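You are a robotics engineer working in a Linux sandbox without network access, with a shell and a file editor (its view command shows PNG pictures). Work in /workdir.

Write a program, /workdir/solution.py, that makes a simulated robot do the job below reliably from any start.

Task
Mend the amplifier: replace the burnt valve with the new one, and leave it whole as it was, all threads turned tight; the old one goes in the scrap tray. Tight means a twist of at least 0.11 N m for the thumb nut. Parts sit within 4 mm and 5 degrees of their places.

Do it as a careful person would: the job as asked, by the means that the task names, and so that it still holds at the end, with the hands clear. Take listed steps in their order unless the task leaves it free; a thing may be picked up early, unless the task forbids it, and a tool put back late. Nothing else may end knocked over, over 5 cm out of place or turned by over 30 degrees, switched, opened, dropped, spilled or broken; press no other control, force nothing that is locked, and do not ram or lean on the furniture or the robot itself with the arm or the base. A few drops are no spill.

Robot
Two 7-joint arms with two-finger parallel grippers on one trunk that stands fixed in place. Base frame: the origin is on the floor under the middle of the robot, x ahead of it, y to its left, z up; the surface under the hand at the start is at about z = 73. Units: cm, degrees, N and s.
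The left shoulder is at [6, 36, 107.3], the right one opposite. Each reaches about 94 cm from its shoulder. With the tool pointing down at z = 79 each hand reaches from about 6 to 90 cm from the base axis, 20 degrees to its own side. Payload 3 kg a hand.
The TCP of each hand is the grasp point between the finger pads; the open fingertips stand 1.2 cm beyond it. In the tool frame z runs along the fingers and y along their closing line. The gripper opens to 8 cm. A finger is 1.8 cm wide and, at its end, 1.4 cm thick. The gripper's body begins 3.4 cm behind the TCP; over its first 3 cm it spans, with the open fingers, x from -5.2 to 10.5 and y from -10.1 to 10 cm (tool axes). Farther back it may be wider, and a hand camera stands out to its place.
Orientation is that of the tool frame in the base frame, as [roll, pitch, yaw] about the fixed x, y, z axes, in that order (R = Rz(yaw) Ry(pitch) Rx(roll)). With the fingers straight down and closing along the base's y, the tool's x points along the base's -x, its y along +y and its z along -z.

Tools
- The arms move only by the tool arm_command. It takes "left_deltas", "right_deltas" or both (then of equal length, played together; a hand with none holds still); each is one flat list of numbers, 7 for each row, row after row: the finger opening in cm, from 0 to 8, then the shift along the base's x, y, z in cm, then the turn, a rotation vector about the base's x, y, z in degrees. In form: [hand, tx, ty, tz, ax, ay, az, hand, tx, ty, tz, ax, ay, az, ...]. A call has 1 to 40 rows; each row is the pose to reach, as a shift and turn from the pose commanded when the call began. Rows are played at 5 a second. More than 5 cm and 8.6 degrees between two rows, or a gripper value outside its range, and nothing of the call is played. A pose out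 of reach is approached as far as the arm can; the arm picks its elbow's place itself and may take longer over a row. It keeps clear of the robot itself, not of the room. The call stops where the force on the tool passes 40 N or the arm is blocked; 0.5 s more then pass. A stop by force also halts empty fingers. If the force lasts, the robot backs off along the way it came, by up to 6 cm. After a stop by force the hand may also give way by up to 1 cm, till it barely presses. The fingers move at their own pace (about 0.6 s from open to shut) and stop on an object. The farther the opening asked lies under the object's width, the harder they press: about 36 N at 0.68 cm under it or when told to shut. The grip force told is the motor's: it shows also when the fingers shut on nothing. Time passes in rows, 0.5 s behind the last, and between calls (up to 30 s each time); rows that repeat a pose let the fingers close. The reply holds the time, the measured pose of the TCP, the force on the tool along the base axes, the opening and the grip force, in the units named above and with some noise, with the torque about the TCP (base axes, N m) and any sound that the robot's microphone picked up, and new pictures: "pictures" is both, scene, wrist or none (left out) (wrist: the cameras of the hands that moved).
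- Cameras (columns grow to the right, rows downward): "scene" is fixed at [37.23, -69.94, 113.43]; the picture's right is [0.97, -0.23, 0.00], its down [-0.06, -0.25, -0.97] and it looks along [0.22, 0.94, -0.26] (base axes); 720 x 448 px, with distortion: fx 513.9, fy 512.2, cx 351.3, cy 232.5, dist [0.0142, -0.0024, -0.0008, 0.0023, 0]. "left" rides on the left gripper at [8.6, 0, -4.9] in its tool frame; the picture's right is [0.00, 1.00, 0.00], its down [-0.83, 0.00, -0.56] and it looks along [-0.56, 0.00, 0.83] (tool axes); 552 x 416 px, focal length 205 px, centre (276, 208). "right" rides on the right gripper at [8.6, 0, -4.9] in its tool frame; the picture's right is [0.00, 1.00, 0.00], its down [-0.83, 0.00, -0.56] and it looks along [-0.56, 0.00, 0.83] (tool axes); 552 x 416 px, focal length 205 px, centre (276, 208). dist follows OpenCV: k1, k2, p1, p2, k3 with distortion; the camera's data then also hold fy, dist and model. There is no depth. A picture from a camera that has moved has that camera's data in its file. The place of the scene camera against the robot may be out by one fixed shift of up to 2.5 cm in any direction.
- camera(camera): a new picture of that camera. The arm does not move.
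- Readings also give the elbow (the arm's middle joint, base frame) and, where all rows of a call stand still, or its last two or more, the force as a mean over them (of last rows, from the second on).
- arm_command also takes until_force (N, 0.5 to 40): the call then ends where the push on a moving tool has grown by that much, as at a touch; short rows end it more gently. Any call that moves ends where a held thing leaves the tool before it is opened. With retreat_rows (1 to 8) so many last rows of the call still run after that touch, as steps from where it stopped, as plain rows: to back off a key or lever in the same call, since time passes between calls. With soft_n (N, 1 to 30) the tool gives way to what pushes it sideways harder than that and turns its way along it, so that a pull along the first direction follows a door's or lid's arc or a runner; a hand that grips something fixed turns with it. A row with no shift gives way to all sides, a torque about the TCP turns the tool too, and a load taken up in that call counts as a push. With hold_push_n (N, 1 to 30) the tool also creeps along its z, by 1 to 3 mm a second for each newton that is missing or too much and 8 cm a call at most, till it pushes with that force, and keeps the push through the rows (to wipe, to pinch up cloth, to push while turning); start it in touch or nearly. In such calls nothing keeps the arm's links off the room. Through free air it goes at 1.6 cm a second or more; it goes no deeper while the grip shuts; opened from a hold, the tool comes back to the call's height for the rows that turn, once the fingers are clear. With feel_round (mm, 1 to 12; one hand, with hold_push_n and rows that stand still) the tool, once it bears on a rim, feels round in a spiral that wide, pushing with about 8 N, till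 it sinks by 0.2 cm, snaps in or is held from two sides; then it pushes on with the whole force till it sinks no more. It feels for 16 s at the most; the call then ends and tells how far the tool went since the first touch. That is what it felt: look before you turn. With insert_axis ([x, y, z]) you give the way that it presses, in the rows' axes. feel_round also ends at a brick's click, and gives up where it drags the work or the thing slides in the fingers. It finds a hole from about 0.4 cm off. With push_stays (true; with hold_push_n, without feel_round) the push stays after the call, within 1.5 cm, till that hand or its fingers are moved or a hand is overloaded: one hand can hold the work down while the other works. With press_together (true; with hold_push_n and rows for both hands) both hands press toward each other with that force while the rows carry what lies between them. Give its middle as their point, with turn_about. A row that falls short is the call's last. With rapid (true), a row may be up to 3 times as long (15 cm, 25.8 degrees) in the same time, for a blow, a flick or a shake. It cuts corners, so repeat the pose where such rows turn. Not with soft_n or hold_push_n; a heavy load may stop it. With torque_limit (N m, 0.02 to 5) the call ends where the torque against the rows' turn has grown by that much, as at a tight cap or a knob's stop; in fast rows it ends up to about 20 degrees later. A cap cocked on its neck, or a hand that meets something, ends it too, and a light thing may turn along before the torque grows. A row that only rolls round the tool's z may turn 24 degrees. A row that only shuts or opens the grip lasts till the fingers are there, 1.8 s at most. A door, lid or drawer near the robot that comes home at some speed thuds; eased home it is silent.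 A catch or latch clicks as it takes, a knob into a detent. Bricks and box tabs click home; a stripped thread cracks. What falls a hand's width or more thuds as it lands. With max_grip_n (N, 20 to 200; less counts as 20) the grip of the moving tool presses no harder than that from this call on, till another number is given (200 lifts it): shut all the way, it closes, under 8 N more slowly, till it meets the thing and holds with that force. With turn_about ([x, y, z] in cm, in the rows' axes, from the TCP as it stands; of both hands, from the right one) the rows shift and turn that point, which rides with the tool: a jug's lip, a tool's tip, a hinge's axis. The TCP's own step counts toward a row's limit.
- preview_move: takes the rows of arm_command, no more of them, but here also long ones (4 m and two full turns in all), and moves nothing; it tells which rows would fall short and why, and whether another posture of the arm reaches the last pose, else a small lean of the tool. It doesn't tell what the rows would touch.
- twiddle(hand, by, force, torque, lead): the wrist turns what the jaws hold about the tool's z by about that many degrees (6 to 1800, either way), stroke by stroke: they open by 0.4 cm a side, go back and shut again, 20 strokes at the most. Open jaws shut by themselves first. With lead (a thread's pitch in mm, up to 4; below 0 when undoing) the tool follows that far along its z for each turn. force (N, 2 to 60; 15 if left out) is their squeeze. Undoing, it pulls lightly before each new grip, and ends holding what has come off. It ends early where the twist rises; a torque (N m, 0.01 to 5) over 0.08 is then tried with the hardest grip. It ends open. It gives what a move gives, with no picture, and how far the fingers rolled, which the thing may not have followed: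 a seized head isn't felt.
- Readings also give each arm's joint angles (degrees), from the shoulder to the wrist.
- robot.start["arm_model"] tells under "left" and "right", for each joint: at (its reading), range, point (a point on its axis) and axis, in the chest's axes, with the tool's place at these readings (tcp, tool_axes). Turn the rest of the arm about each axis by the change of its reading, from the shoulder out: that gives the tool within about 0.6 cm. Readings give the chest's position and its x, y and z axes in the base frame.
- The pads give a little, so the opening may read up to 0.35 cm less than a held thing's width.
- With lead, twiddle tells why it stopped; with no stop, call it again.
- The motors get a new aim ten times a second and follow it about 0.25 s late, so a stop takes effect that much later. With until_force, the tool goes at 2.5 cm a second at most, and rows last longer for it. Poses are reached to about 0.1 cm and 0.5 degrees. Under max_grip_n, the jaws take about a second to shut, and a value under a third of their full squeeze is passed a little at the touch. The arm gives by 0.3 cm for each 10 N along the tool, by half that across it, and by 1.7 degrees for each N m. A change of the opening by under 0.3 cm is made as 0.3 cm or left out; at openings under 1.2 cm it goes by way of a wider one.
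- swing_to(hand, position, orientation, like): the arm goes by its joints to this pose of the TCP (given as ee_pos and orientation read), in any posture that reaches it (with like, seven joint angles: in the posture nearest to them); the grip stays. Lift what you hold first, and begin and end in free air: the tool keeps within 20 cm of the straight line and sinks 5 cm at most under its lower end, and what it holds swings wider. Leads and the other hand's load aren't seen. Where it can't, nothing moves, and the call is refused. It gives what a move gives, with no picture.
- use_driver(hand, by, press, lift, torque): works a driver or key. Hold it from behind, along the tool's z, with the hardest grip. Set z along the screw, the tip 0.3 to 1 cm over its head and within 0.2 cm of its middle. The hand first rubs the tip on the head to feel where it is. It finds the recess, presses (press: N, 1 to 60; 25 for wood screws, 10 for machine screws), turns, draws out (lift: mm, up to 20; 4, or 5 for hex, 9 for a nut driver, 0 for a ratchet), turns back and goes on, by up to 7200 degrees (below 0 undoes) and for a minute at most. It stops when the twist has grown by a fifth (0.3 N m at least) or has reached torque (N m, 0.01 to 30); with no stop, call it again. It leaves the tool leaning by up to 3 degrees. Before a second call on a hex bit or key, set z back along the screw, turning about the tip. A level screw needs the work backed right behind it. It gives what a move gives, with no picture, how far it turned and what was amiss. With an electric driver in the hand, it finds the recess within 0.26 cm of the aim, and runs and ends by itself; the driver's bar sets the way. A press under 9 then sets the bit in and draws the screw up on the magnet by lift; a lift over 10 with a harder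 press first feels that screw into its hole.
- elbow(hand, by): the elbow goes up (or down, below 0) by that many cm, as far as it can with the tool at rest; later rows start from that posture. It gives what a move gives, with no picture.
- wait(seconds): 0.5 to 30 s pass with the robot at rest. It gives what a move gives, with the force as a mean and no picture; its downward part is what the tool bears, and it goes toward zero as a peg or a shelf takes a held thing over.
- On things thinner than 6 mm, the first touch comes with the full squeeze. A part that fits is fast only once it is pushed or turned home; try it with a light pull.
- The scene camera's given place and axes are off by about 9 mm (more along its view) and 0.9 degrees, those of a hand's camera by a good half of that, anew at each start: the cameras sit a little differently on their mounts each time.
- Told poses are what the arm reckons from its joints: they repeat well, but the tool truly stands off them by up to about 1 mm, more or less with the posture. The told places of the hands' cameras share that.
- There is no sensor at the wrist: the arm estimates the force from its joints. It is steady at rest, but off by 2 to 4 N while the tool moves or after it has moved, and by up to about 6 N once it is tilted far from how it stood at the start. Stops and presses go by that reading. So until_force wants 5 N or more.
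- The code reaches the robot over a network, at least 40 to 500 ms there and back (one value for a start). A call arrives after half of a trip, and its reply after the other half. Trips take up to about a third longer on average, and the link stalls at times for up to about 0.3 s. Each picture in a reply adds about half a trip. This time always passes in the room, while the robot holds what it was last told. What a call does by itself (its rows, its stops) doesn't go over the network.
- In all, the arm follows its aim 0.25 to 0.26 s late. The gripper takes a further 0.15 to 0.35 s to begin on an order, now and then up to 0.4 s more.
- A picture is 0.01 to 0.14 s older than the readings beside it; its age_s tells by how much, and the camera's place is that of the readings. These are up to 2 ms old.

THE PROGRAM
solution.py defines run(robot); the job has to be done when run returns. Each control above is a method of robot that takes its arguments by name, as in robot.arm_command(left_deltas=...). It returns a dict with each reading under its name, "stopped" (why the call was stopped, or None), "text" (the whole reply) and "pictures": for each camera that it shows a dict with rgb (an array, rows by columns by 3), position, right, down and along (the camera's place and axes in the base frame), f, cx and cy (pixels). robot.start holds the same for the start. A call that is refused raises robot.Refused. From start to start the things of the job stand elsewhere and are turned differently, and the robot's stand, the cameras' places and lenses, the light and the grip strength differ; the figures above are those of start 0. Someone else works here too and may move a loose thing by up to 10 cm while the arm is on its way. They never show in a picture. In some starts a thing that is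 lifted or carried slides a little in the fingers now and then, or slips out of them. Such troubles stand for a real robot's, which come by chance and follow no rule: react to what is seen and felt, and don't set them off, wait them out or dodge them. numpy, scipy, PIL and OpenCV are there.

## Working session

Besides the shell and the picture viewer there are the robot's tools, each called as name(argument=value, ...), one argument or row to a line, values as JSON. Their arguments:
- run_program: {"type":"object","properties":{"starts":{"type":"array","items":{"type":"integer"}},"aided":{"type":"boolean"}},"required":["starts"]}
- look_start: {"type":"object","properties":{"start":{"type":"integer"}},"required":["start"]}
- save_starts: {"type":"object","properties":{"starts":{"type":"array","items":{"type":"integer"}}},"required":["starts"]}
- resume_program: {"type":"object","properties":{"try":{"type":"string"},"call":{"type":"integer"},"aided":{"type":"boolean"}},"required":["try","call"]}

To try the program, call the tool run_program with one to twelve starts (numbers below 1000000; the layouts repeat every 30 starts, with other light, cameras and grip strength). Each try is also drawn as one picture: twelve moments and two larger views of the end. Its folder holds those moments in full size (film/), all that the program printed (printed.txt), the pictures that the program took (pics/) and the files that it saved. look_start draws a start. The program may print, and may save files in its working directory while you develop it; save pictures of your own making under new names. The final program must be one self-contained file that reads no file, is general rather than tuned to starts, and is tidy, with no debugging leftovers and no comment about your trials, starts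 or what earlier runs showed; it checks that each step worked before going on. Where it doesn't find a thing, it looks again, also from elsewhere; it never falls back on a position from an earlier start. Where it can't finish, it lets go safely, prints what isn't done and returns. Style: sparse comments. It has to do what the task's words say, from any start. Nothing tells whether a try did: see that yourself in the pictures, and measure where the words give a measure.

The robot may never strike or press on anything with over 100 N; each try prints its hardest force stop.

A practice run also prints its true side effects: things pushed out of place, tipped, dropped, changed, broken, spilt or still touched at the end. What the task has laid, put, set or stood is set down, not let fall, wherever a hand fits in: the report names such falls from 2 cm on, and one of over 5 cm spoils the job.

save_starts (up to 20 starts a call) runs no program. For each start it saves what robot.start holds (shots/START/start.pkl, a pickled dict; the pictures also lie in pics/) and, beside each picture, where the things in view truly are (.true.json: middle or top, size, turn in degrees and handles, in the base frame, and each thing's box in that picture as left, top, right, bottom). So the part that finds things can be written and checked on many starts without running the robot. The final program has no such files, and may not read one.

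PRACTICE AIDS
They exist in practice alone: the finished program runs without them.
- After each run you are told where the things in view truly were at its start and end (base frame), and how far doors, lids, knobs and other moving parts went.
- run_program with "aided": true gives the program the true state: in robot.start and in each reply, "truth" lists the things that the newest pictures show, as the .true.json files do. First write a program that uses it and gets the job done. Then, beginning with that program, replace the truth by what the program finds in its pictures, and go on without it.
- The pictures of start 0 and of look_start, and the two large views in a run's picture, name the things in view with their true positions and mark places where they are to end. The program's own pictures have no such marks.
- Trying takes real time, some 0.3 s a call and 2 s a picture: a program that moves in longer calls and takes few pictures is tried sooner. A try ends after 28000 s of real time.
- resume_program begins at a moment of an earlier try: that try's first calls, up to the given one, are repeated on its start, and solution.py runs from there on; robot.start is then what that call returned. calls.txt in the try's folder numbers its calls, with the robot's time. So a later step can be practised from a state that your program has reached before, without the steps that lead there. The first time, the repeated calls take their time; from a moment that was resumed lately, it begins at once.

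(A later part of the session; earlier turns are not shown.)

```bash
cd /workdir && cat src/core.py src/room.py
```

```text
"""Replace the amplifier's burnt valve: strip it, swap the valve, rebuild it. Lengths in cm, angles in degrees."""
from collections import namedtuple
from contextlib import suppress
from itertools import product
from operator import attrgetter

import cv2
import numpy as np
from numpy.linalg import inv, norm
from scipy.optimize import least_squares
from scipy.spatial.transform import Rotation

BENCH, CHASSIS, PLATE, ABOVE = 73.0, 79.3, 88.9, 96.0
X, Y, UP = np.eye(3)


class Setback(Exception):
    """A step went wrong and may be tried again."""


# Geometry

def spin(axis, degrees):
    return Rotation.from_rotvec(np.radians(degrees) * np.asarray(axis, float)).as_matrix()


def upright(yaw):
    """Fingers down; at yaw 0 they close along y and the camera is on the robot's side."""
    return spin(UP, yaw) @ np.diag([-1.0, 1.0, -1.0])


def heading(v):
    return float(np.degrees(np.arctan2(v[1], v[0])))


def wrap(angle, period=360):
    return (angle + period / 2) % period - period / 2


def level(point, z):
    return np.array([point[0], point[1], z], float)


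def apart(a, b):
    return float(np.hypot(a[0] - b[0], a[1] - b[1]))


def frame(pos, rot=np.eye(3)):
    pose = np.eye(4)
    pose[:3, :3], pose[:3, 3] = rot, pos
    return pose


def split(pose):
    return pose[:3, 3], pose[:3, :3]


def carry(pose, points):
    return points @ pose[:3, :3].T + pose[:3, 3]


def differ(a, b, cm, degrees):
    shift, turn = split(inv(a) @ b)
    return norm(shift) > cm or Rotation.from_matrix(turn).magnitude() > np.radians(degrees)


def grid(xs, ys, zs):
    return np.stack(np.meshgrid(xs, ys, zs, indexing="ij"), -1).reshape(-1, 3).astype(float)


def circle(radius, *heights, n=24):
    a = np.linspace(0, 2 * np.pi, n, endpoint=False)
    return np.vstack([np.column_stack([radius * np.cos(a), radius * np.sin(a), np.full(n, z)]) for z in heights])


def corners(hx, hy, *heights):
    return grid((-hx, hx), (-hy, hy), heights)


def border(hx, hy, z):
    along = np.linspace(-0.8, 0.8, 4)
    return np.vstack([grid(hx * along, (-hy, hy), [z]), grid((-hx, hx), hy * along, [z])])


def box_edges(half, centre):
    """Points along the edges of a box, and the normals of the two faces that meet at each."""
    rows = [(centre + half * (s * one + t * two + k * along), s * one, t * two)
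            for along, one, two in ((X, Y, UP), (Y, UP, X), (UP, X, Y)) for s, t in product((1, -1), repeat=2)
            for k in np.linspace(-0.85, 0.85, int(half @ along / 2) + 1)]
    return np.array(rows).transpose(1, 0, 2)


def slab(xs, ys, z):
    return grid(*(np.linspace(lo, hi, int((hi - lo) / 0.7) + 2) for lo, hi in (xs, ys)), [z])


def around(centres, *points):
    return (centres[:, None] + np.vstack(points)).reshape(-1, 3)


class Place:
    """A position and yaw on the bench."""

    def __init__(self, xy, yaw=0.0):
        self.xy, self.yaw = np.array(xy[:2], float), float(yaw)

    @classmethod
    def of(cls, pose):
        return cls(pose[:2, 3], heading(pose[:, 0]))

    def pose(self, z=0.0):
        return frame(level(self.xy, z), spin(UP, self.yaw))

    def at(self, dx=0.0, dy=0.0, z=0.0):
        return carry(self.pose(), np.array([dx, dy, z]))

    def local(self, points):
        return carry(inv(self.pose()), points)


# Room for the hand

HAND = np.vstack([slab((-3.1, 3.1), (-10.2, 10.2), -3.4), slab((-3.1, 3.1), (-10.2, 10.2), -9.0),
                  slab((-5.2, -3.1), (-2, 2), -4.5), slab((3.1, 11), (-1.6, 1.6), -4.2),
                  *(slab((-5.5, 5.5), (-5.5, 5.5), z)[::3] for z in (-12, -18, -24))])


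def hand(opening):
    finger = np.vstack([slab((-0.9, 0.9), (opening / 2, opening / 2 + thick), z)
                        for z, thick in ((1.2, 1.4), (-0.8, 1.5), (-1.8, 2.0), (-2.8, 2.5))])
    return np.vstack([HAND, finger, finger * [1, -1, 1]])


def clearance(obstacles, points):
    if points[:, 2].min() < BENCH:
        return -1.0
    return min((obstacle.distance(points).min() for obstacle in obstacles), default=np.inf)


class Block:
    """An upright box that stands on the bench."""

    def __init__(self, place, xs, ys, top):
        self.place, self.top = place, top
        self.mid, self.half = np.mean([xs, ys], 1), np.ptp([xs, ys], axis=1) / 2

    def distance(self, points):
        p = self.place.local(points)
        out = np.column_stack([np.abs(p[:, :2] - self.mid) - self.half, p[:, 2] - self.top])
        return norm(np.maximum(out, 0), axis=1) + np.minimum(out.max(1), 0)


class Clutter:
    """All that no view shows as bare bench: surely in the way up to LOW, and perhaps up to TOP."""
    CELL, CELLS, LOW, TOP, MARGIN = 0.15, 400, BENCH + 1.9, BENCH + 3.3, 0.0

    def __init__(self, views, but=None, where=None):
        span = self.CELL * (np.arange(self.CELLS) - self.CELLS / 2)
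        cells = level(np.mean([view.origin for view in views], 0), BENCH) + grid(span, span, [0])
        free = np.any([view.shows("bench", cells) > 0.5 for view in views], 0)
        if but is not None:
            free |= np.all([view.covers(but, cells) for view in views], 0)
        if where:
            free |= ~where(cells)
        free = cv2.morphologyEx(np.uint8(free).reshape(self.CELLS, -1), cv2.MORPH_CLOSE, np.ones((3, 3), np.uint8))
        self.corner = cells[0, :2]
        self.room = cv2.distanceTransform(free, cv2.DIST_L2, 5) * self.CELL

    def distance(self, points):
        i, j = np.clip(((points[:, :2] - self.corner) / self.CELL).round().astype(int), 0, self.CELLS - 1).T
        gap = np.hypot(self.room[i, j], np.maximum(points[:, 2] - self.TOP, 0))
        return np.where(points[:, 2] > self.LOW, np.maximum(gap, 0.2), gap - self.MARGIN)


class TallClutter(Clutter):
    LOW, TOP, MARGIN = 95.0, 95.0, 0.6
```

```bash
cd /workdir && cat src/see.py src/arm.py
```

```text
# Pictures

def ramp(value, low, high):
    return np.clip((value - low) / (high - low), 0, 1)


def camera_axes(picture):
    return np.array([picture[name] for name in ("right", "down", "along")], float)


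class View:
    """A hand camera's picture, balanced on the bench's colour and sorted into colour classes."""

    def __init__(self, picture, tcp, mount):
        self.picture, self.tcp = picture, tcp
        self.remount(mount)
        rgb = cv2.GaussianBlur(picture["rgb"].astype(np.float32), (0, 0), 0.6)
        hue, sat, _ = cv2.split(cv2.cvtColor(rgb, cv2.COLOR_RGB2HSV))
        green = (hue > 95) & (hue < 190) & (sat > 0.11) & (sat < 0.45)
        if green.mean() > 0.05:
            rgb *= np.float32([104, 132, 116]) / np.median(rgb[green], 0)
        self.rgb = rgb
        hue, sat, val = cv2.split(cv2.cvtColor(rgb, cv2.COLOR_RGB2HSV))

        def hues(low, high, soft):
            return ramp(np.abs(wrap(hue - (low + high) / 2)), (high - low) / 2 + soft, (high - low) / 2)

        warm, chroma = (rgb[..., 0] + 4) / (rgb[..., 1] + 4), sat * val
        grey = ramp(rgb[..., 1] - rgb[..., 0], 0.13 * val + 3, 0.07 * val + 2) * ramp(sat, 0.4, 0.25)
        glare = hues(25, 60, 8) * ramp(sat, 0.08, 0.16) * ramp(val, 190, 220)
        self.classes = {
            "bench": (hues(115 - 33 * ramp(val, 100, 70), 170, 12) * ramp(sat, 0.09, 0.14)
                      * ramp(chroma, 8, 14) * ramp(chroma, 56, 46)),
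            "brass": np.maximum(glare, hues(40, 60, 5) * ramp(sat, 0.28, 0.42) * ramp(val, 45, 100)),
            "olive": np.maximum(glare, hues(37, 68, 8) * ramp(sat, 0.2, 0.55) * ramp(val, 20, 50)),
            "orange": hues(18, 34, 5) * ramp(sat, 0.55, 0.65) * ramp(val, 60, 90),
            "red": hues(-8, 12, 6) * ramp(sat, 0.45, 0.6) * ramp(val, 50, 80),
            "blue": hues(200, 230, 10) * ramp(sat, 0.25, 0.35),
            "brown": ramp(warm, 0.95, 1.08) * ramp(val, 130, 95) * ramp(chroma, 55, 40),
            "dark": ramp(val, 115, 85) * np.maximum(grey, ramp(val, 45, 30)),
            "grey": grey * ramp(val, 45, 70),
            "light": grey * ramp(val, 90, 130),
        }
        self.classes["other"] = 1 - self.classes["bench"]
        ridges = cv2.morphologyEx(val, cv2.MORPH_TOPHAT, np.ones((17, 17)))
        self.classes["thin"] = self.classes["grey"] * ramp(ridges, 15, 50)
        self.classes["black"] = np.maximum(self.classes["dark"], self.classes["brown"])
        self.limits = np.array(rgb.shape[1::-1]) - 1

    def remount(self, mount):
        """Place the camera by its mounting: its lever from the TCP and the error of its axes."""
        axes = camera_axes(self.picture)
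        self.origin = self.tcp + mount[:3] @ axes
        self.axes = Rotation.from_rotvec(mount[3:], degrees=True).as_matrix() @ axes

    def project(self, points):
        q = (points - self.origin) @ self.axes.T
        centre = self.picture["cx"] - 0.5, self.picture["cy"] - 0.5
        return q[..., :2] / np.maximum(q[..., 2:], 0.5) * self.picture["f"] + centre

    def inside(self, pixels, margin=2):
        return ((pixels >= margin) & (pixels <= self.limits - margin)).all(-1)

    def cut_off(self, points):
        """Disregard the picture from these points down."""
        self.limits[1] = self.project(points)[:, 1].min()
        return self

    def in_line(self, centres, points, radius):
        """Which of the centres lie in a line of sight with one of the points."""
        rays = (centres - self.origin) / norm(centres - self.origin, axis=1, keepdims=True)
        misses = [norm(np.cross(rays, point - self.origin), axis=1) for point in points]
        return np.min(misses + [np.full(len(rays), np.inf)], 0) < radius

    def covers(self, body, points):
        """Which of the points lie within the body's outline."""
        mask, hull = np.zeros(self.rgb.shape[:2]), np.int32(cv2.convexHull(np.float32(self.project(body))).round())
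        cv2.fillConvexPoly(mask, hull, 1)
        return self.sample(cv2.polylines(mask, [hull], True, 1, 5), self.project(points)) > 0.5

    def sample(self, image, pixels):
        flat = pixels.reshape(-1, 2).astype(np.float32)
        rows = np.resize(flat, (len(flat) // 1024 + 1, 1024, 2))
        out = cv2.remap(np.float32(image), rows, None, cv2.INTER_LINEAR)
        return out.reshape(-1, *image.shape[2:])[:len(flat)].reshape(pixels.shape[:-1] + image.shape[2:])

    def shows(self, name, points):
        return self.sample(self.classes[name], self.project(points))


def likeness(view, marks, centres, yaw):
    """How well the marks (class, weight, points) of a thing match the view, at most 1, for each centre."""
    total = sum(weight * view.shows(name, centres[:, None] + points @ spin(UP, yaw).T).mean(1)
                for name, weight, points in marks)
    return total / sum(weight for _, weight, _ in marks if weight > 0)


def search(view, marks, centre, radius, step, yaws, allowed=None):
    """The best matching place around a centre, and its likeness."""
    centre, turn = np.array(centre, float), abs(yaws[1] - yaws[0]) if len(yaws) > 1 else 0
    for _ in range(3):
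        spread = step * np.arange(-np.ceil(radius / step), np.ceil(radius / step) + 1)
        centres = centre + grid(spread, spread, [0])
        if allowed:
            centres, allowed = centres[allowed(centres)], None
            if not len(centres):
                return Place(centre), 0.0
        scores = np.array([likeness(view, marks, centres, yaw) for yaw in yaws])
        i, j = np.unravel_index(scores.argmax(), scores.shape)
        centre, yaw = centres[j], yaws[i]
        radius, step, turn = step, step / 2.5, turn / 2.5
        yaws = yaw + turn * np.arange(-2, 3) if turn else [yaw]
    return Place(centre, yaw), float(scores.max())


def outline(view, pieces):
    """Samples along the pieces' outlines: the piece, two point numbers and a share between them."""
    samples, first = [], 0
    for k, piece in enumerate(pieces):
        pixels = view.project(piece)
        hull = cv2.convexHull(np.float32(pixels), returnPoints=False)[:, 0]
        for a, b in zip(hull, np.roll(hull, -1)):
            n = int(min(norm(pixels[b] - pixels[a]), 400) / 4) + 1
            samples += [(k, first + a, first + b, (j + 0.5) / n) for j in range(n)]
        first += len(piece)
    samples = np.array(samples)
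    return (*samples[:, :3].astype(int).T, samples[:, 3:])


def colour_edges(view, pixels, colours):
    """Where along each row of pixels its colour class ends, and how clearly."""
    profile = np.zeros(pixels.shape[:2])
    for colour in set(colours) - {""}:
        profile[colours == colour] = view.sample(view.classes[colour], pixels[colours == colour])
    inner = np.cumsum(profile - 0.5, 1)
    best = inner.argmax(1)
    peak = inner.max(1)
    return best, ramp(np.minimum(peak, peak - inner[:, -1]), 1, 5)


def sharp_edges(view, pixels):
    """Where along each row of pixels the picture changes most, and how clearly."""
    profile = view.sample(view.rgb, pixels)
    change = norm(profile[:, :-12] - profile[:, 12:], axis=2)
    best = change.argmax(1)
    return best + 6, ramp(change.max(1), 6, 25) * (best > 0) * (best < change.shape[1] - 1)


def fit(view, shape, start, leeway, colours=(), sharp=True):
    """Adjust the numbers of shape(numbers) till its outlines lie on edges; also gives the share that does."""
    numbers = start = np.array(start, float)
    scale = view.picture["f"] / norm(np.vstack(shape(start)).mean(0) - view.origin)
    stages = [(2 + cm * scale, True) for cm in (0.8, 0.6, 0.4) if colours] + [(2.75, False), (2.25, False)] * sharp
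    for reach, by_colour in stages:
        piece, a, b, share = outline(view, shape(numbers))
        pixels = view.project(np.vstack(shape(numbers)))
        side = pixels[b] - pixels[a]
        spots = pixels[a] + share * side
        normals = side[:, ::-1] * [1, -1] / (norm(side, axis=1, keepdims=True) + 1e-9)
        offsets = np.arange(-reach, reach + 0.01, 0.125)
        across = spots[:, None] + offsets[:, None] * normals[:, None]
        best, clear = colour_edges(view, across, np.array(colours)[piece]) if by_colour else sharp_edges(view, across)
        seen = view.inside(spots, reach)
        edges, weight = spots + offsets[best, None] * normals, clear * seen

        def misses(trial):
            pixels = view.project(np.vstack(shape(trial)))
            off = ((pixels[a] + share * (pixels[b] - pixels[a]) - edges) * normals).sum(1)
            return np.concatenate([weight * off, 0.3 * (trial - start) / leeway])

        loss = "soft_l1" if by_colour else "cauchy"
        solved = least_squares(misses, numbers, loss=loss, f_scale=reach / 5, x_scale=leeway)
        numbers = solved.x
    return numbers, float((weight * (np.abs(solved.fun[:len(a)]) < 0.4 * reach)).sum() / max(seen.sum(), 8))


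class Patch:
    """The part of a view that shows a small brass thing, to be compared with drawings of it."""
    SIZE = 48

    def __init__(self, view, centre):
        pixels = view.project(centre + np.vstack([circle(1.45, 0), circle(1.0, -1, 1)]))
        self.view, self.corner, self.scale = view, pixels.min(0), self.SIZE / np.ptp(pixels, axis=0)
        pixels = self.corner + grid(range(self.SIZE), range(self.SIZE), [0])[:, 1::-1] / self.scale
        metal, light = view.sample(view.classes["olive"], pixels), np.log(view.sample(view.rgb.max(2), pixels) + 8)
        light = np.clip(light - np.median(light[metal >= min(0.5, metal.max())]), -1.2, 0.5)
        self.features = np.array([metal, 1.3 * light * view.sample(view.classes["other"], pixels)])
        self.features -= self.features.mean(1, keepdims=True)

    def agreement(self, faces):
        """The share of the patch's variation that is explained by giving each visible face one colour."""
        drawing = np.zeros((self.SIZE, self.SIZE), np.uint8)
        for k in np.argsort([0.001 * k - norm(face.mean(0) - self.view.origin) for k, face in enumerate(faces)]):
            hull = cv2.convexHull(np.float32((self.view.project(faces[k]) - self.corner) * self.scale))
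            cv2.fillConvexPoly(drawing, np.int32(16 * hull), int(k) + 1, shift=4)
        sums = np.array([np.bincount(drawing.ravel(), feature) for feature in self.features])
        return (sums ** 2 / np.maximum(np.bincount(drawing.ravel()), 1)).sum() / ((self.features ** 2).sum() + 1e-9)


# The arms

def way_out(rot):
    return UP if rot[2, 2] < -0.96 else -rot[:, 2]


class Arm:
    def __init__(self, robot, side):
        self.robot, self.side = robot, side
        self.sign = 1 if side == "left" else -1
        self.shoulder = np.array([6, 36 * self.sign])
        self.amp, self.load, self.sounds = None, None, ""
        picture = self.read(robot.start, anew=True)["pictures"][side]
        self.opening = min(self.gap, 8.0)
        self.mount = np.concatenate([camera_axes(picture) @ (picture["position"] - self.pos), np.zeros(3)])

    def read(self, reply, anew=False):
        self.pos = np.array(reply[self.side + "_ee_pos"], float)
        self.rot = Rotation.from_euler("xyz", reply[self.side + "_orientation"], degrees=True).as_matrix()
        self.gap, self.joints = reply[self.side + "_finger_gap"], reply[self.side + "_joint angles"]
        self.sounds += "".join(line for line in reply["text"].splitlines() if line.startswith("heard"))
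        if anew:
            self.aim, self.aim_rot = self.pos, self.rot
        return reply

    @property
    def pose(self):
        return frame(self.pos, self.rot)

    def bearing(self, pos):
        return heading(pos[:2] - self.shoulder)

    def facing(self, pos, roll):
        """The upright hand whose last joint stands at about this angle."""
        return upright(self.bearing(pos) + self.sign * roll)

    def strain(self, pos, rot):
        """How awkward a pose is: about 1 where the arm no longer reaches it."""
        roll = wrap(self.sign * (heading(rot[:, 1]) - 90 - self.bearing(pos)) + 45) - 45
        reach = apart(pos - 20 * rot[:, 2], self.shoulder)
        return (0.1 * max(0, roll - 100, -170 - roll) + 0.001 * abs(roll + 30) + 0.2 * max(0, reach - 76)
                + 0.02 * max(0, 42 - reach) + 0.1 * max(0, -self.sign * self.bearing(pos) - 56))

    def effort(self, grasp, pose, obstacles):
        room = clearance(obstacles, carry(pose, hand(grasp.opening)))
        return grasp.cost + self.strain(*split(pose)) + 1.5 * (room < 0.1) - min(room, 0.7)

    def ranked(self, grasps, pose_of, obstacles, tried=()):
        """The grasps in order of their ease and of the room they leave; those tried in vain come later."""
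        def cost(grasp):
            pose = pose_of(grasp)
            return self.effort(grasp, pose, obstacles) + 0.6 * sum(not differ(pose, other, 0.9, 15) for other in tried)

        return sorted(grasps, key=cost)

    def deltas(self, poses):
        rows = []
        for opening, pos, rot in poses:
            turn = Rotation.from_matrix(rot @ self.aim_rot.T).as_rotvec(degrees=True)
            rows += [float(x) for x in (opening, *(pos - self.aim), *turn)]
        return {self.side + "_deltas": rows}

    def reaches(self, pos, rot):
        rows = self.path(level(pos, ABOVE), rot, 4.0)[::-2][::-1] + [(self.opening, pos, rot)]
        return "every row is in reach" in self.robot.preview_move(**self.deltas(rows))["text"]

    def play(self, poses, **options):
        reply = self.robot.arm_command(**self.deltas(poses), pictures="none", **options)
        self.opening, self.aim, self.aim_rot = poses[-1]
        self.read(reply, anew=bool(reply["stopped"]) or "hold_push_n" in options)
        if self.load and (self.gap < self.load.grasp.width - 0.6 or "left the" in (reply["stopped"] or "")):
            part, self.load = self.load.part, None
            part.near, part.astray = self.pos, True
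            raise Setback(f"the {part.name} slipped out of the fingers")
        return reply

    def path(self, pos, rot, step):
        """Rows to a pose, rolling the way that keeps the wrist within its range."""
        rel = self.aim_rot.T @ rot
        quat = Rotation.from_matrix(rel).as_quat()
        roll = np.degrees(2 * np.arctan2(quat[2], quat[3]))
        wrist = self.joints[6] - self.sign * (self.bearing(pos) - self.bearing(self.pos))
        roll = min(roll + 360.0 * np.arange(-2, 3), key=lambda r: abs(wrist - self.sign * r + 45) + 0.1 * abs(r))
        swing = Rotation.from_matrix(rel @ spin(UP, -roll)).as_rotvec()
        shift, tilt = pos - self.aim, np.degrees(norm(swing))
        per_row = 20 if tilt < 0.01 and norm(shift) < 0.001 else 8
        n = max(1, int(np.ceil(max(norm(shift) / step, np.hypot(tilt, roll) / per_row))))
        return [(self.opening, self.aim + shift * t,
                 self.aim_rot @ Rotation.from_rotvec(swing * t).as_matrix() @ spin(UP, roll * t))
                for t in np.arange(1, n + 1) / n]

    def move(self, pos, rot=None, step=None, **options):
        """Go straight to a pose; tells whether something stopped it."""
        step = step or (2.5 if self.load else 4.0)
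        rows = self.path(np.array(pos, float), self.aim_rot if rot is None else rot, step)
        rows.append(rows[-1])
        return any(self.play(rows[k:k + 40], **options)["stopped"] for k in range(0, len(rows), 40))

    def go(self, pos, rot=None, step=None):
        """A move through free air, which has to arrive."""
        rot = self.aim_rot if rot is None else rot
        for slack in ((0.4, 1.6), (0.8, 4)):
            if self.move(pos, rot, step):
                break
            if not differ(self.pose, frame(pos, rot), *slack):
                return
            self.aim, self.aim_rot = self.pos, self.rot
        raise Setback(f"the {self.side} hand did not get where it was sent")

    def body(self):
        """Points on the hand and its load, in the tool's frame."""
        return np.vstack([hand(self.gap)] + ([carry(self.load.pose, self.load.part.body)] if self.load else []))

    def rise(self, *rots):
        """Up till the hand and its load clear everything on the bench, also in these attitudes."""
        z = max(ABOVE, *(92.5 - (self.body() @ rot[2]).min() for rot in (self.aim_rot, *rots)))
        if self.aim[2] < z - 0.2:
            self.go(level(self.aim, z), step=2.0 if self.load else 3.0)
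        return z

    def travel(self, pos, rot, opening=None):
        over = max(self.rise(rot), pos[2])
        if opening and not self.load:
            self.opening = opening
        self.go(level(pos, over), rot)
        if pos[2] < over:
            self.go(pos)

    def hover(self, place, z, rot=None):
        """Bring the camera over a place, or beside it if the hand is turned, as far as the arm reaches."""
        out = level(place + (5 * X if rot is None else 3 * rot[:, 0]), 0) - level(self.shoulder, 0)
        out *= np.clip(norm(out), 40, 75) / norm(out)
        self.travel(level(self.shoulder, z) + out, upright(0) if rot is None else rot, 8.0)

    def trim(self):
        """Take out the sideways error that a move has left."""
        error = level(self.aim - self.pos, 0)
        if norm(error) > 0.05:
            self.go(self.aim + error)

    def touch(self, z, force=7.0, step=0.25):
        """Sink to z or to the first touch; gives the height of the touch, or None."""
        return self.pos[2] if self.move(level(self.aim, z), step=step, until_force=force) else None

    def reach(self, shift):
        goal = self.aim + shift
        if self.move(goal, step=0.45, until_force=7) and (goal - self.pos) @ shift > 0.25 * norm(shift):
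            raise Setback("the fingers met something on their way in")

    def reach_down(self, z):
        self.reach((z - self.aim[2]) * UP)

    def grip(self, load):
        self.play([(max(0.0, load.grasp.width - 1.3), self.aim, self.aim_rot)] * 3)
        if not -0.3 < self.gap - load.grasp.width < 0.3 + load.grasp.askew:
            self.release(load.grasp.opening)
            raise Setback(f"the fingers did not get hold of the {load.part.name}")
        self.load = load

    def release(self, opening):
        self.load = None
        self.play([(opening, self.aim, self.aim_rot)] * 2)

    def peel_off(self):
        """Let go of a standing valve with a little twist, since its glass may cling to a pad."""
        self.release(4.3)
        self.play([(4.3, self.aim, self.aim_rot @ spin(UP, roll)) for roll in (6, 12, 12, 0, -12, -12, 0, 0)])

    def strokes(self, count, way, axis):
        """Turn a nut off (way 1) or on (way -1) in wide wrist strokes that follow its thread."""
        rolls = np.linspace(-130, 100, 11)[::way * self.sign]
        heights = np.clip(self.aim[2] + way * 0.051 * np.linspace(0, count, 10 * count + 1), 90.3, 90.82)
        for k in range(count):
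            zs = heights[10 * k:10 * k + 11]
            rows = [(1.1 if way > 0 else 1.45, level(axis, z), self.facing(axis, q)) for z, q in zip(zs, rolls)]
            rows.append(rows[-1])
            if k < count - 1:
                rows += [(2.8, level(axis, zs[-1]), self.facing(axis, q)) for q in (*rolls[::-1], rolls[0])]
            if self.play(rows)["stopped"]:
                raise Setback("the hand was stopped while turning a nut")

    def firm_stroke(self, axis):
        """One more stroke that tightens a nut; tells whether the twist rose well past what counts as tight."""
        self.release(2.8)
        self.go(level(axis, 90.3), self.stroke_start(-1, axis))
        self.play([(1.1, self.aim, self.aim_rot)] * 3)
        rows = [(1.1, self.aim, self.aim_rot @ spin(UP, roll)) for roll in np.arange(7, 225, 7)]
        return "torque" in (self.play(rows, torque_limit=0.25)["stopped"] or "")

    def stroke_start(self, way, axis):
        return self.facing(axis, -130 if way * self.sign > 0 else 100)

    def look(self):
        return View(self.robot.camera(camera=self.side)["pictures"][self.side], self.pos, self.mount)

    def contorted(self):
        """Whether the elbow has swung far from the posture that the camera was calibrated in."""
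        return abs(self.joints[2] - self.joints[0]) > 90

    def rest(self):
        pos = np.array([45, 46.0 * self.sign, 108])
        with suppress(Setback):
            if norm(self.aim - pos) > 1:
                self.travel(pos, upright(0), 8.0)
        if norm(self.pos - pos) > 1 or self.contorted():
            self.read(self.robot.swing_to(hand=self.side, position=list(pos), orientation=[180, 0, 180],
                                          like=[-20, -25, 5, 140, 0, 60, -15]), anew=True)
```

```bash
cd /workdir && cat src/things.py
```

```text
# The things of the job

STUDS = corners(2.8, 8.8, 0)
SOCKETS = (-4.6, 1.2)
CHASSIS_MARKS = [("blue", 0.5, grid((-4, -1, 2, 5), (-11.6, 11.6), [CHASSIS])),
                 ("bench", -0.6, grid((-5, 0, 5), (-11, 0, 11), [CHASSIS]))]
CAGED_AMP = CHASSIS_MARKS + [("dark", 0.7, grid((-3, -2, 2, 3), (-6, -3, 0, 3, 6), [PLATE]))]
WHOLE_AMP = CAGED_AMP + [("brass", 1, around(STUDS, circle(0.5, 90.2, n=5)))]
OPEN_AMP = CHASSIS_MARKS + [("blue", 0.5, grid((-4.8, -3.8), np.linspace(-11, 11, 8), [CHASSIS])),
                            ("blue", -0.5, grid((-4, -1, 2, 5), (-13.6, 13.6), [CHASSIS])),
                            ("blue", -0.3, grid([-6.8], np.linspace(-11, 11, 8), [CHASSIS]))]
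VALVE_CAP = np.vstack([circle(radius, 0) for radius in (0.3, 0.6, 0.9)])
VALVE_FOOT = grid([-1.2], (-0.7, 0, 0.7), (80.6, 81.3, 82))
LYING = spin(Y, 90)

SHARE = attrgetter("share")
Grasp = namedtuple("Grasp", "pose opening width cost handy turn askew", defaults=(0.0, False, np.eye(3), 0.0))


def stud_marks(nuts, caged):
    """The marks of the four studs, each with its nut or bare."""
    inner, outer = [], []
    for nut in nuts:
        stud = level(nut.seat, 0)
        if nut.fitted:
            inner.append(stud + circle(0.8, 89.5, 90.2, n=12))
            outer.append(stud + circle(1.25, 89.5, 90.2, n=12))
        else:
            inner.append(stud + circle(0.18, 88.9, 89.35, 89.8, n=8))
            outer.append(stud + np.vstack([circle(0.42, 89.4, 89.9, n=8), circle(0.15, 90.15, n=8)]))
        if not caged:
            inner.append(stud + circle(0.3, 83, 85, 87, 88.4, n=8))
            outer.append(stud + circle(0.65, 83, 85, 87, 88.4, n=8))
    return [("olive", 1, np.vstack(inner)), ("olive", -0.5, np.vstack(outer))]


def tray_walls(place):
    return ([Block(place, (-6.25, 6.25), (side * 3.95, side * 4.25), 76.2) for side in (1, -1)]
            + [Block(place, (side * 5.95, side * 6.25), (-4.25, 4.25), 76.2) for side in (1, -1)])


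def nut_pixel(view, top):
    """Where the view shows the middle of a nut's top that is expected near this point, or None."""
    if not view.inside(view.project(top), 15):
        return None
    place, alike = search(view, NUT.marks, top - 0.425 * UP, 2.4, 0.2, [0])
    found, share = fit(view, lambda n: [level(n, top[2]) + circle(n[2], 0)], [*place.xy, 1], np.array([0.5, 0.5, 0.1]))
    return view.project(level(found, top[2])) if alike > 0.5 and share > 0.75 else None


class Look(namedtuple("Look", "height marks pieces grasps colours tilt period step sharp least slack",
                      defaults=(None, (), np.eye(3), 180, 0.8, True, (0.6, 0.4), None))):
    """How a thing looks in one way of resting, with its origin `height` above the support."""

    def pose(self, place, floor):
        return place.pose(floor + self.height) @ frame(0, self.tilt)

    def outlines(self, pose):
        return [carry(pose, piece) for piece in self.pieces]

    def refine(self, view, place, floor):
        numbers, share = fit(view, lambda n: self.outlines(self.pose(Place(n, n[2]), floor)), [*place.xy, place.yaw],
                             np.array([0.5, 0.5, 4.0]), self.colours, self.sharp)
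        return Sighting(self, Place(numbers, numbers[2] if self.period else 0), floor, share)

    def spot(self, view, centre, radius, floor=BENCH, allowed=None):
        """A sighting within a radius of a centre, or None."""
        centre, yaws, refused = level(centre, floor + self.height), np.arange(0, self.period or 1, 10.0), []

        def open_to(centres):
            ok = allowed(centres) if allowed else np.ones(len(centres), bool)
            for xy in refused:
                ok &= norm(centres[:, :2] - xy, axis=1) > 2
            return ok

        for _ in range(3):
            place, alike = search(view, self.marks, centre, radius, self.step, yaws, open_to)
            if alike < self.least[0]:
                break
            seen = self.refine(view, place, floor) if self.pieces else Sighting(self, place, floor, alike)
            if seen.share > self.least[1] and apart(seen.place.xy, place.xy) < 2:
                return seen
            refused.append(place.xy)
        return None

    def again(self, view, seen):
        here = seen.place.pose(seen.pos[2])
        marks = [(name, weight, points[view.inside(view.project(carry(here, points)))])
                 for name, weight, points in self.marks]
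        place, alike = search(view, [mark for mark in marks if len(mark[2])] or self.marks, seen.pos, 0.8, self.step,
                              seen.place.yaw + np.array([-5, 0, 5] if self.period and self.pieces else [0]))
        if alike < self.least[0]:
            return None
        if not self.pieces:
            return seen if apart(place.xy, seen.pos) < 0.8 else None
        fits = (self.refine(view, start, seen.floor) for start in (place, seen.place))
        good = (new for new in fits if new.share > 0.75 * self.least[1] and not differ(new.pose, seen.pose, 1.0, 15))
        return max(good, key=SHARE, default=None)

    def held(self, view, pose):
        """The pose of the thing near the one expected between the fingers, or None."""
        def shifted(n):
            return start @ frame(n[:3], Rotation.from_rotvec(n[3:], degrees=True).as_matrix())

        best, most = None, 0.45
        for dx, dz, tilt in sorted(product((0, -0.3, 0.3, -0.6, 0.6), (0, -0.3, -0.6, 0.3), (0, -12, 12)), key=norm):
            start = frame(dz * UP) @ pose @ frame(dx * X, spin(Y, tilt))
            numbers, share = fit(view, lambda n: self.outlines(shifted(n)), np.zeros(6),
                                 np.array([0.5, 0.1, 0.5, 1, 5, 1]), self.colours)
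            if share > most:
                best, most = shifted(numbers), share
            if most > 0.72:
                break
        return best


class CageLook(Look):
    def held(self, view, pose):
        """The held cage's pose, from where the foot of its handle stands out from the dark plate."""
        way = np.sign((view.origin - pose[:3, 3]) @ pose[:3, 0])
        xs = np.arange(6.5, 1.0, -0.02)
        line = view.sample(view.rgb.mean(2), view.project(carry(pose, grid(way * xs, (-0.15, 0, 0.15), [0]))))
        line = line.reshape(len(xs), -1).mean(1)
        rise = line[6:] - line[:-6]
        first = np.argmax(rise > 0.4 * rise.max())
        foot = xs[3 + first + rise[first:first + 8].argmax()]
        return pose @ frame(way * (foot - 3.95) * X) if rise.max() > 20 else None


class Sighting(namedtuple("Sighting", "look place floor share")):
    @property
    def pose(self):
        return self.look.pose(self.place, self.floor)

    @property
    def pos(self):
        return self.pose[:3, 3]

    def again(self, view):
        """The same thing as another view shows it, or None if it has gone from here."""
        return self.look.again(view, self)

    def hand_pose(self, grasp):
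        return self.place.pose(self.floor) @ grasp.pose


def triangulate(views, rough):
    """A nut's sighting in the first view, moved along its line of sight if the other views show it there."""
    origin, floors = views[0].origin, np.append(np.arange(BENCH, PLATE + 1, 0.1), rough.floor)
    centres = origin + np.outer((floors + rough.look.height - origin[2]) / (rough.pos - origin)[2], rough.pos - origin)
    scores = np.mean([likeness(view, rough.look.marks, centres, 0) for view in views[1:]], 0)
    if scores[-1] > scores.max() - 0.25:
        return rough
    best = scores > scores.max() - 0.1
    floor = np.median(floors[best])
    floor = next((known for known in (BENCH, CHASSIS, PLATE) if abs(floor - known) < 0.7), floor)
    return Sighting(rough.look, Place(centres[np.abs(floors - floor).argmin()]), floor, scores.max())


def resting_nut(views, rough):
    """The way of resting and the place that explain a nut's views best."""
    patches = [Patch(view, rough.pos) for view in views]

    def sighting(look, n):
        pose = look.pose(Place(n, n[2]), rough.floor)
        faces = [carry(pose, face) for face in NUT_FACES]
        return Sighting(look, Place(n, n[2]), rough.floor, np.mean([patch.agreement(faces) for patch in patches]))

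    def climb(look, yaw):
        ways = np.diag([1, 1, 70.0])[:3 if look.period else 2]
        best = sighting(look, [*rough.place.xy, yaw])
        for step in np.repeat((0.2, 0.1, 0.05), 3):
            here = np.array([*best.place.xy, best.place.yaw])
            best = max(best, *(sighting(look, here + step * way) for way in (*ways, *-ways)), key=SHARE)
        return best

    return max((climb(look, yaw) for look in RESTING_NUTS for yaw in range(0, look.period or 1, 45)), key=SHARE)


def pinch(height, yaw, flip, lean):
    """The hand, leaning about its closing line, with a small thing at this height well between its pads."""
    inward = spin(Y, lean) @ [-0.7, 0, 0.7] if lean else UP
    corner = spin(Y, lean) @ [0.9 * bool(lean), 0, -1.2]
    pos = height * UP - inward * (height - 0.12) / inward[2] - corner
    return frame(0, spin(UP, yaw)) @ frame(pos, spin(Y, lean) @ upright(flip))


def rescue_grasps(height):
    """Pinches from any side that get a nut out of a corner or from far away."""
    return [Grasp(pinch(height, yaw, flip, lean), 3.0, 1.3, 0.7 + 0.004 * lean, askew=0.7)
            for yaw, flip, lean in product(range(0, 360, 30), (0, 180), (0, 25, 48)) if lean or not flip]


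def nut_grasps():
    from_above = [Grasp(frame(1.42 * UP, upright(yaw)), 3.0, 1.88, handy=True) for yaw in range(0, 360, 15)]
    return from_above + rescue_grasps(0.875)


def tipping_grasps(height, turn, yaws=(0,)):
    """Leaning pinches from which the wrist turns a nut's top upward."""
    return [Grasp(pinch(height, yaw, flip, share * turn), 3.0, 1.88, turn=spin(spin(UP, yaw) @ Y, -turn))
            for yaw, (flip, share) in product(yaws, ((0, 0.66), (180, 0.34)))] + rescue_grasps(height)


def bar_grasps(z, opening, width, offsets):
    return [Grasp(frame([dx, 0, z], upright(flip)), opening, width, 0.3 * bool(dx or flip), not (dx or flip))
            for dx, flip in product(offsets, (0, 180))]


def valve_grasps():
    """The grasp by the base, then skewed, leaning and fingertip grasps for tight corners."""
    grasps, skews, depths = [], sorted(range(-40, 41, 10), key=abs), ((0, 0), (-12, 0.7), (12, 0.7), (0, 1.58))
    for along, flip, skew, (roll, back) in product((-2.1, -1, 0, 1, 2, 3), (0, 180), skews, depths):
        handy = not grasps
        rot = spin(UP, skew) @ spin(X, roll) @ upright(flip)
        askew = (3.3 + 1.8 * abs(np.sin(np.radians(skew)))) / np.cos(np.radians(skew)) - 3.3
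        cost = 0.3 * (not handy) + 0.004 * abs(skew) + 0.02 * abs(along) + 0.3 * back ** 2
        pose = frame([along, 0, 1.55] - back * rot[:, 2], rot)
        grasps.append(Grasp(pose, 4.3 + askew, 2.7 if back > 1 else 3.05, cost, handy, askew=askew))
    return grasps


NUT_BODY = np.vstack([circle(0.98, -0.425, 0.425), circle(0.58, -0.875)])
NUT_FACES = [circle(0.98, -0.425, 0.425), circle(0.55, -0.875, -0.425), circle(0.98, 0.425), circle(0.98, -0.425),
             circle(0.55, -0.875), circle(0.25, 0.425), circle(0.25, -0.875)]
NUT = Look(0.875, [("brass", 1, circle(0.62, 0.425, n=8)), ("brass", -0.6, circle(1.25, 0.425, n=12)),
                   ("brass", -0.15, circle(0, 0.425, n=1))],
           [NUT_BODY, circle(0.24, 0.425), circle(0.98, 0.425)], nut_grasps(),
           period=0, step=0.3, least=(0.4, 0.5), slack=(0.35, 7))
ANY_NUT = Look(0.8, [("olive", 1, circle(0.55, 0, n=10)), ("olive", -0.7, circle(1.6, 0, n=12))], [],
               period=0, step=0.3, least=(0.55, 0))
RESTING_NUTS = [NUT,
                ANY_NUT._replace(height=0.425, tilt=spin(Y, 180), grasps=tipping_grasps(0.425, 73, range(0, 360, 30))),
                ANY_NUT._replace(height=1.0, tilt=spin(Y, 53), period=360, grasps=tipping_grasps(1.0, 53)),
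                ANY_NUT._replace(height=0.98, tilt=spin(Y, 90), period=360, grasps=tipping_grasps(0.98, 70))]

CAGE = CageLook(9.7, [("dark", 1, grid(np.linspace(-9.5, 9.5, 8), (-3.5, -1.8, 1.8, 3.5), [0])),
                      ("dark", -0.5, border(10.6, 4.6, 0)), ("light", 0.2, grid((-3, -1.5, 0, 1.5, 3), [0], [2.9]))],
                [corners(10, 4, 0)], bar_grasps(12.2, 4.0, 0.92, [0]), ("dark",), least=(0.55, 0.35), slack=(0.25, 1.5))
DAMPER = Look(1.5, [("red", 1, grid(np.linspace(-4.6, 4.6, 6), (-1.6, 0, 1.6), [0])),
                    ("red", -0.7, border(5.6, 2.6, 0))],
              [corners(5, 2, 0, -1.5)], bar_grasps(1.4, 5.5, 3.94, (0, -2, 2, -4, 4)), ("red",),
              least=(0.7, 0.5), slack=(0.2, 2))
TRAY = Look(3.2, [("orange", 1, np.vstack([border(5.8, 3.8, 0), border(5.2, 3.2, 0)])),
                  ("orange", -0.5, border(6.9, 4.9, 0))],
            [np.vstack([corners(6.25, 3.6, 0, -3.1), corners(5.6, 4.25, 0, -3.1)])],
            colours=("orange",), least=(0.4, 0.45))

BESIDE_VALVE = np.vstack([grid((-2.5, -1, 0.5, 2, 3.5), (-2.3, 2.3), [0]), grid((-5.6, 5.6), (-1, 0, 1), [0])])
VALVE = Look(1.55, [("brown", 1, grid((-2.8, -2.1, -1.4), (-1, 0, 1), [0])),
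                    ("grey", 1, grid((0.3, 1.2, 2.1, 3), (-0.7, 0, 0.7), [0])), ("bench", 0.7, BESIDE_VALVE)],
             [circle(1.53, -3.2, -1.0), np.vstack([circle(1.17, -1.0, 3.4), circle(0.6, 4.2)])], valve_grasps(),
             ("brown", "other"), LYING, 360, sharp=False, least=(0.7, 0.36))
BURNT = Look(1.55, [("black", 1, grid((-2.8, -1.6, -0.4, 0.8, 2), (-1, 0, 1), [0])),
                    ("light", 0.7, grid((3.5, 3.9), (-0.6, 0, 0.6), [0])), ("bench", 1, BESIDE_VALVE)],
             [np.vstack([circle(1.53, -3.2, -1.0), circle(1.42, 2.8)]),
              np.vstack([circle(1.42, 3.2), circle(1.0, 4.3)])],
             VALVE.grasps, ("black", "light"), LYING, 360, sharp=False, least=(0.76, 0.56))
STANDING_VALVE = Look(4.4, [], [], [Grasp(frame(6.65 * UP, upright(0)), 4.4, 2.9)])

CAGE_BODY = np.vstack([border(10, 4, -9.7), corners(10, 4, 0, -9.7), grid((-6, -2, 2, 6), [0], [-9.7])])
DAMPER_BODY = np.vstack([border(5, 2, -1.5), corners(5, 2, 0, -1.5)])
VALVE_BODY = np.vstack([circle(1.55, -3.2, -1.0, n=12), circle(1.45, 1.2, 3.5, n=12), circle(0.9, -4.4, 4.4, n=6)])


CAGE_MIDDLE, BAR = -4.85 * UP, 2.5 * UP
EDGES, *FACES = box_edges(np.array([10, 4, 4.85]), CAGE_MIDDLE)
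HANDLE = np.vstack([BAR + grid(np.linspace(-2.4, 2.4, 5), [0], [0]), grid((-3.3, 3.3), [0], (0.7, 1.6))])
FRAMEWORK = np.vstack([EDGES - 0.3 * sum(FACES), grid((-7, -2, 2, 7), (-2, 2), [0])])


def cage_likeness(view, positions, rots):
    """How well the view shows the cage's framework, outline and handle, for each of many poses."""
    def shows(name, points):
        return view.shows(name, positions[:, None] + points @ rots.transpose(0, 2, 1))

    eye = np.einsum("nji,nj->ni", rots, view.origin - positions)
    rim = np.not_equal(*(eye @ normals.T > (EDGES * normals).sum(1) for normals in FACES))
    beyond = (shows("dark", EDGES + 0.4 * sum(FACES)) * rim).sum(1) / np.maximum(rim.sum(1), 1)
    return 0.7 * shows("dark", FRAMEWORK).mean(1) + 0.3 * shows("thin", HANDLE).mean(1) - 0.5 * beyond


def cage_anyhow(views, centre, radius, yaw, n=40000):
    """A sighting of the cage in whatever attitude: the best of many guesses, each improved by trial."""
    rng = np.random.default_rng()
    askew, brood = rng.random(n) < 0.5, 1
    angles = rng.choice((0, 90), n) + askew * rng.normal(0, 25, n), askew * rng.normal(0, 30, n), rng.uniform(0, 360, n)
    turns = Rotation.from_euler("xyz", np.column_stack(angles), degrees=True)
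    positions = centre + rng.uniform(-radius, radius, (n, 3)) - turns.apply(CAGE_MIDDLE)
    positions[:, 2] = BENCH - (CAGE_BODY @ turns.as_matrix()[:, 2].T).min(0) + askew * rng.uniform(-5, 17, n).clip(0)
    for size in 2.5 * 0.8 ** np.arange(18):
        rots = turns.as_matrix()
        sunk = BENCH - 0.3 - positions[:, 2] - (CAGE_BODY @ rots[:, 2].T).min(0)
        scores = np.mean([cage_likeness(view, positions, rots) for view in views], 0) - sunk.clip(0)
        best = scores.reshape(-1, brood).argmax(1) + np.arange(0, len(scores), brood)
        best = best[np.argsort(-scores[best])[:int(100 * size) + 5]]
        pose, brood = frame(positions[best[0]], rots[best[0]]), 6000 // len(best)
        parents = np.repeat(best, brood)
        steps = np.tile(np.linspace(0, size, brood), len(best))[:, None] * rng.normal(size=(len(parents), 6))
        positions, turns = positions[parents] + steps[:, :3], Rotation.from_rotvec(0.12 * steps[:, 3:]) * turns[parents]
    pose = pose @ frame(0, spin(UP, 180 * (abs(wrap(heading(pose[:, 0]) - yaw)) > 90)))
    place = Place.of(pose)
    level_ones = (Sighting(CAGE, place, floor, scores.max()) for floor in (BENCH, 79.2))
    return next((seen for seen in level_ones if not differ(seen.pose, pose, 0.5, 4)),
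                Sighting(TumbledCage.at(inv(place.pose(BENCH)) @ pose), place, BENCH, scores.max()))


class TumbledCage(Look):
    @classmethod
    def at(cls, pose):
        """The cage in this pose above its place, with pinches all round the bar of its handle."""
        tilt, grasps = pose[:3, :3], []
        for (lean, opening), side, flip in product(((0, 4), (25, 4), (45, 2.6), (60, 2), (70, 1.9)), (1, -1), (0, 180)):
            hold = pose @ frame(BAR, spin(X, side * lean)) @ frame(0.004 * lean * UP, upright(flip))
            grasps.append(Grasp(hold, opening, 0.92, 0.01 * lean + 1 + hold[2, 2], turn=tilt.T))
        return cls(pose[2, 3], [], [], grasps, tilt=tilt, slack=(1, 5))

    def again(self, view, seen):
        return seen if view.shows("thin", carry(seen.pose, HANDLE)).mean() > 0.3 else None

    def held(self, view, pose):
        """The held cage's pose after it has swung about its bar."""
        poses = np.array([pose @ frame(BAR, spin(X, swing)) @ frame(-BAR) for swing in range(-90, 91, 3)])
        return poses[cage_likeness(view, poses[:, :3, 3], poses[:, :3, :3]).argmax()]


class Part:
    """A movable thing: the arm that fits it, its seat on the amplifier (x, y, yaw, floor), and where it is."""

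    def __init__(self, name, look, body, arm, seat=None, parking=None, yaws=(0, 45, -45, 90, -90, 135, -135, 180),
                 sure=0, lookout=97):
        self.name, self.look, self.body, self.arm = name, look, body, arm
        self.seat, self.parking, self.yaws, self.sure, self.lookout = seat, parking, yaws, sure, lookout
        self.fitted, self.yaw = seat is not None, seat[2] if seat else 0.0
        self.near, self.berth, self.tried, self.astray = None, None, [], False

    def spot(self, view, centre, radius, floor=BENCH, allowed=None):
        seen = self.look.spot(view, centre, radius, floor, allowed)
        if seen and self.look.period == 180:
            seen.place.yaw = self.yaw + wrap(seen.place.yaw - self.yaw, 180)
        return seen

    def home(self):
        (x, y, yaw, floor), amp = self.seat, self.arm.amp
        return Sighting(self.look, Place(amp.at(x, y), amp.yaw + yaw), floor, 1)

    def at_home(self, seen):
        return bool(seen) and not differ(seen.pose, self.home().pose, 0.35, 3.5)


class Load:
    """A part in the fingers: its pose in the tool's frame, and the attitude to lay it down in."""

    def __init__(self, part, look, grasp=None):
        self.part, self.look, self.grasp = part, look, grasp or look.grasps[0]
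        self.pose = inv(self.grasp.pose) @ look.pose(Place([0, 0]), 0)
        self.attitude = self.grasp.turn @ look.tilt

    def hand_for(self, pose):
        return split(pose @ inv(self.pose))

    def laid_at(self, place):
        """The part's pose when it is laid on the bench at this place."""
        return place.pose(BENCH - (self.part.body @ self.attitude[2]).min()) @ frame(0, self.attitude)
```

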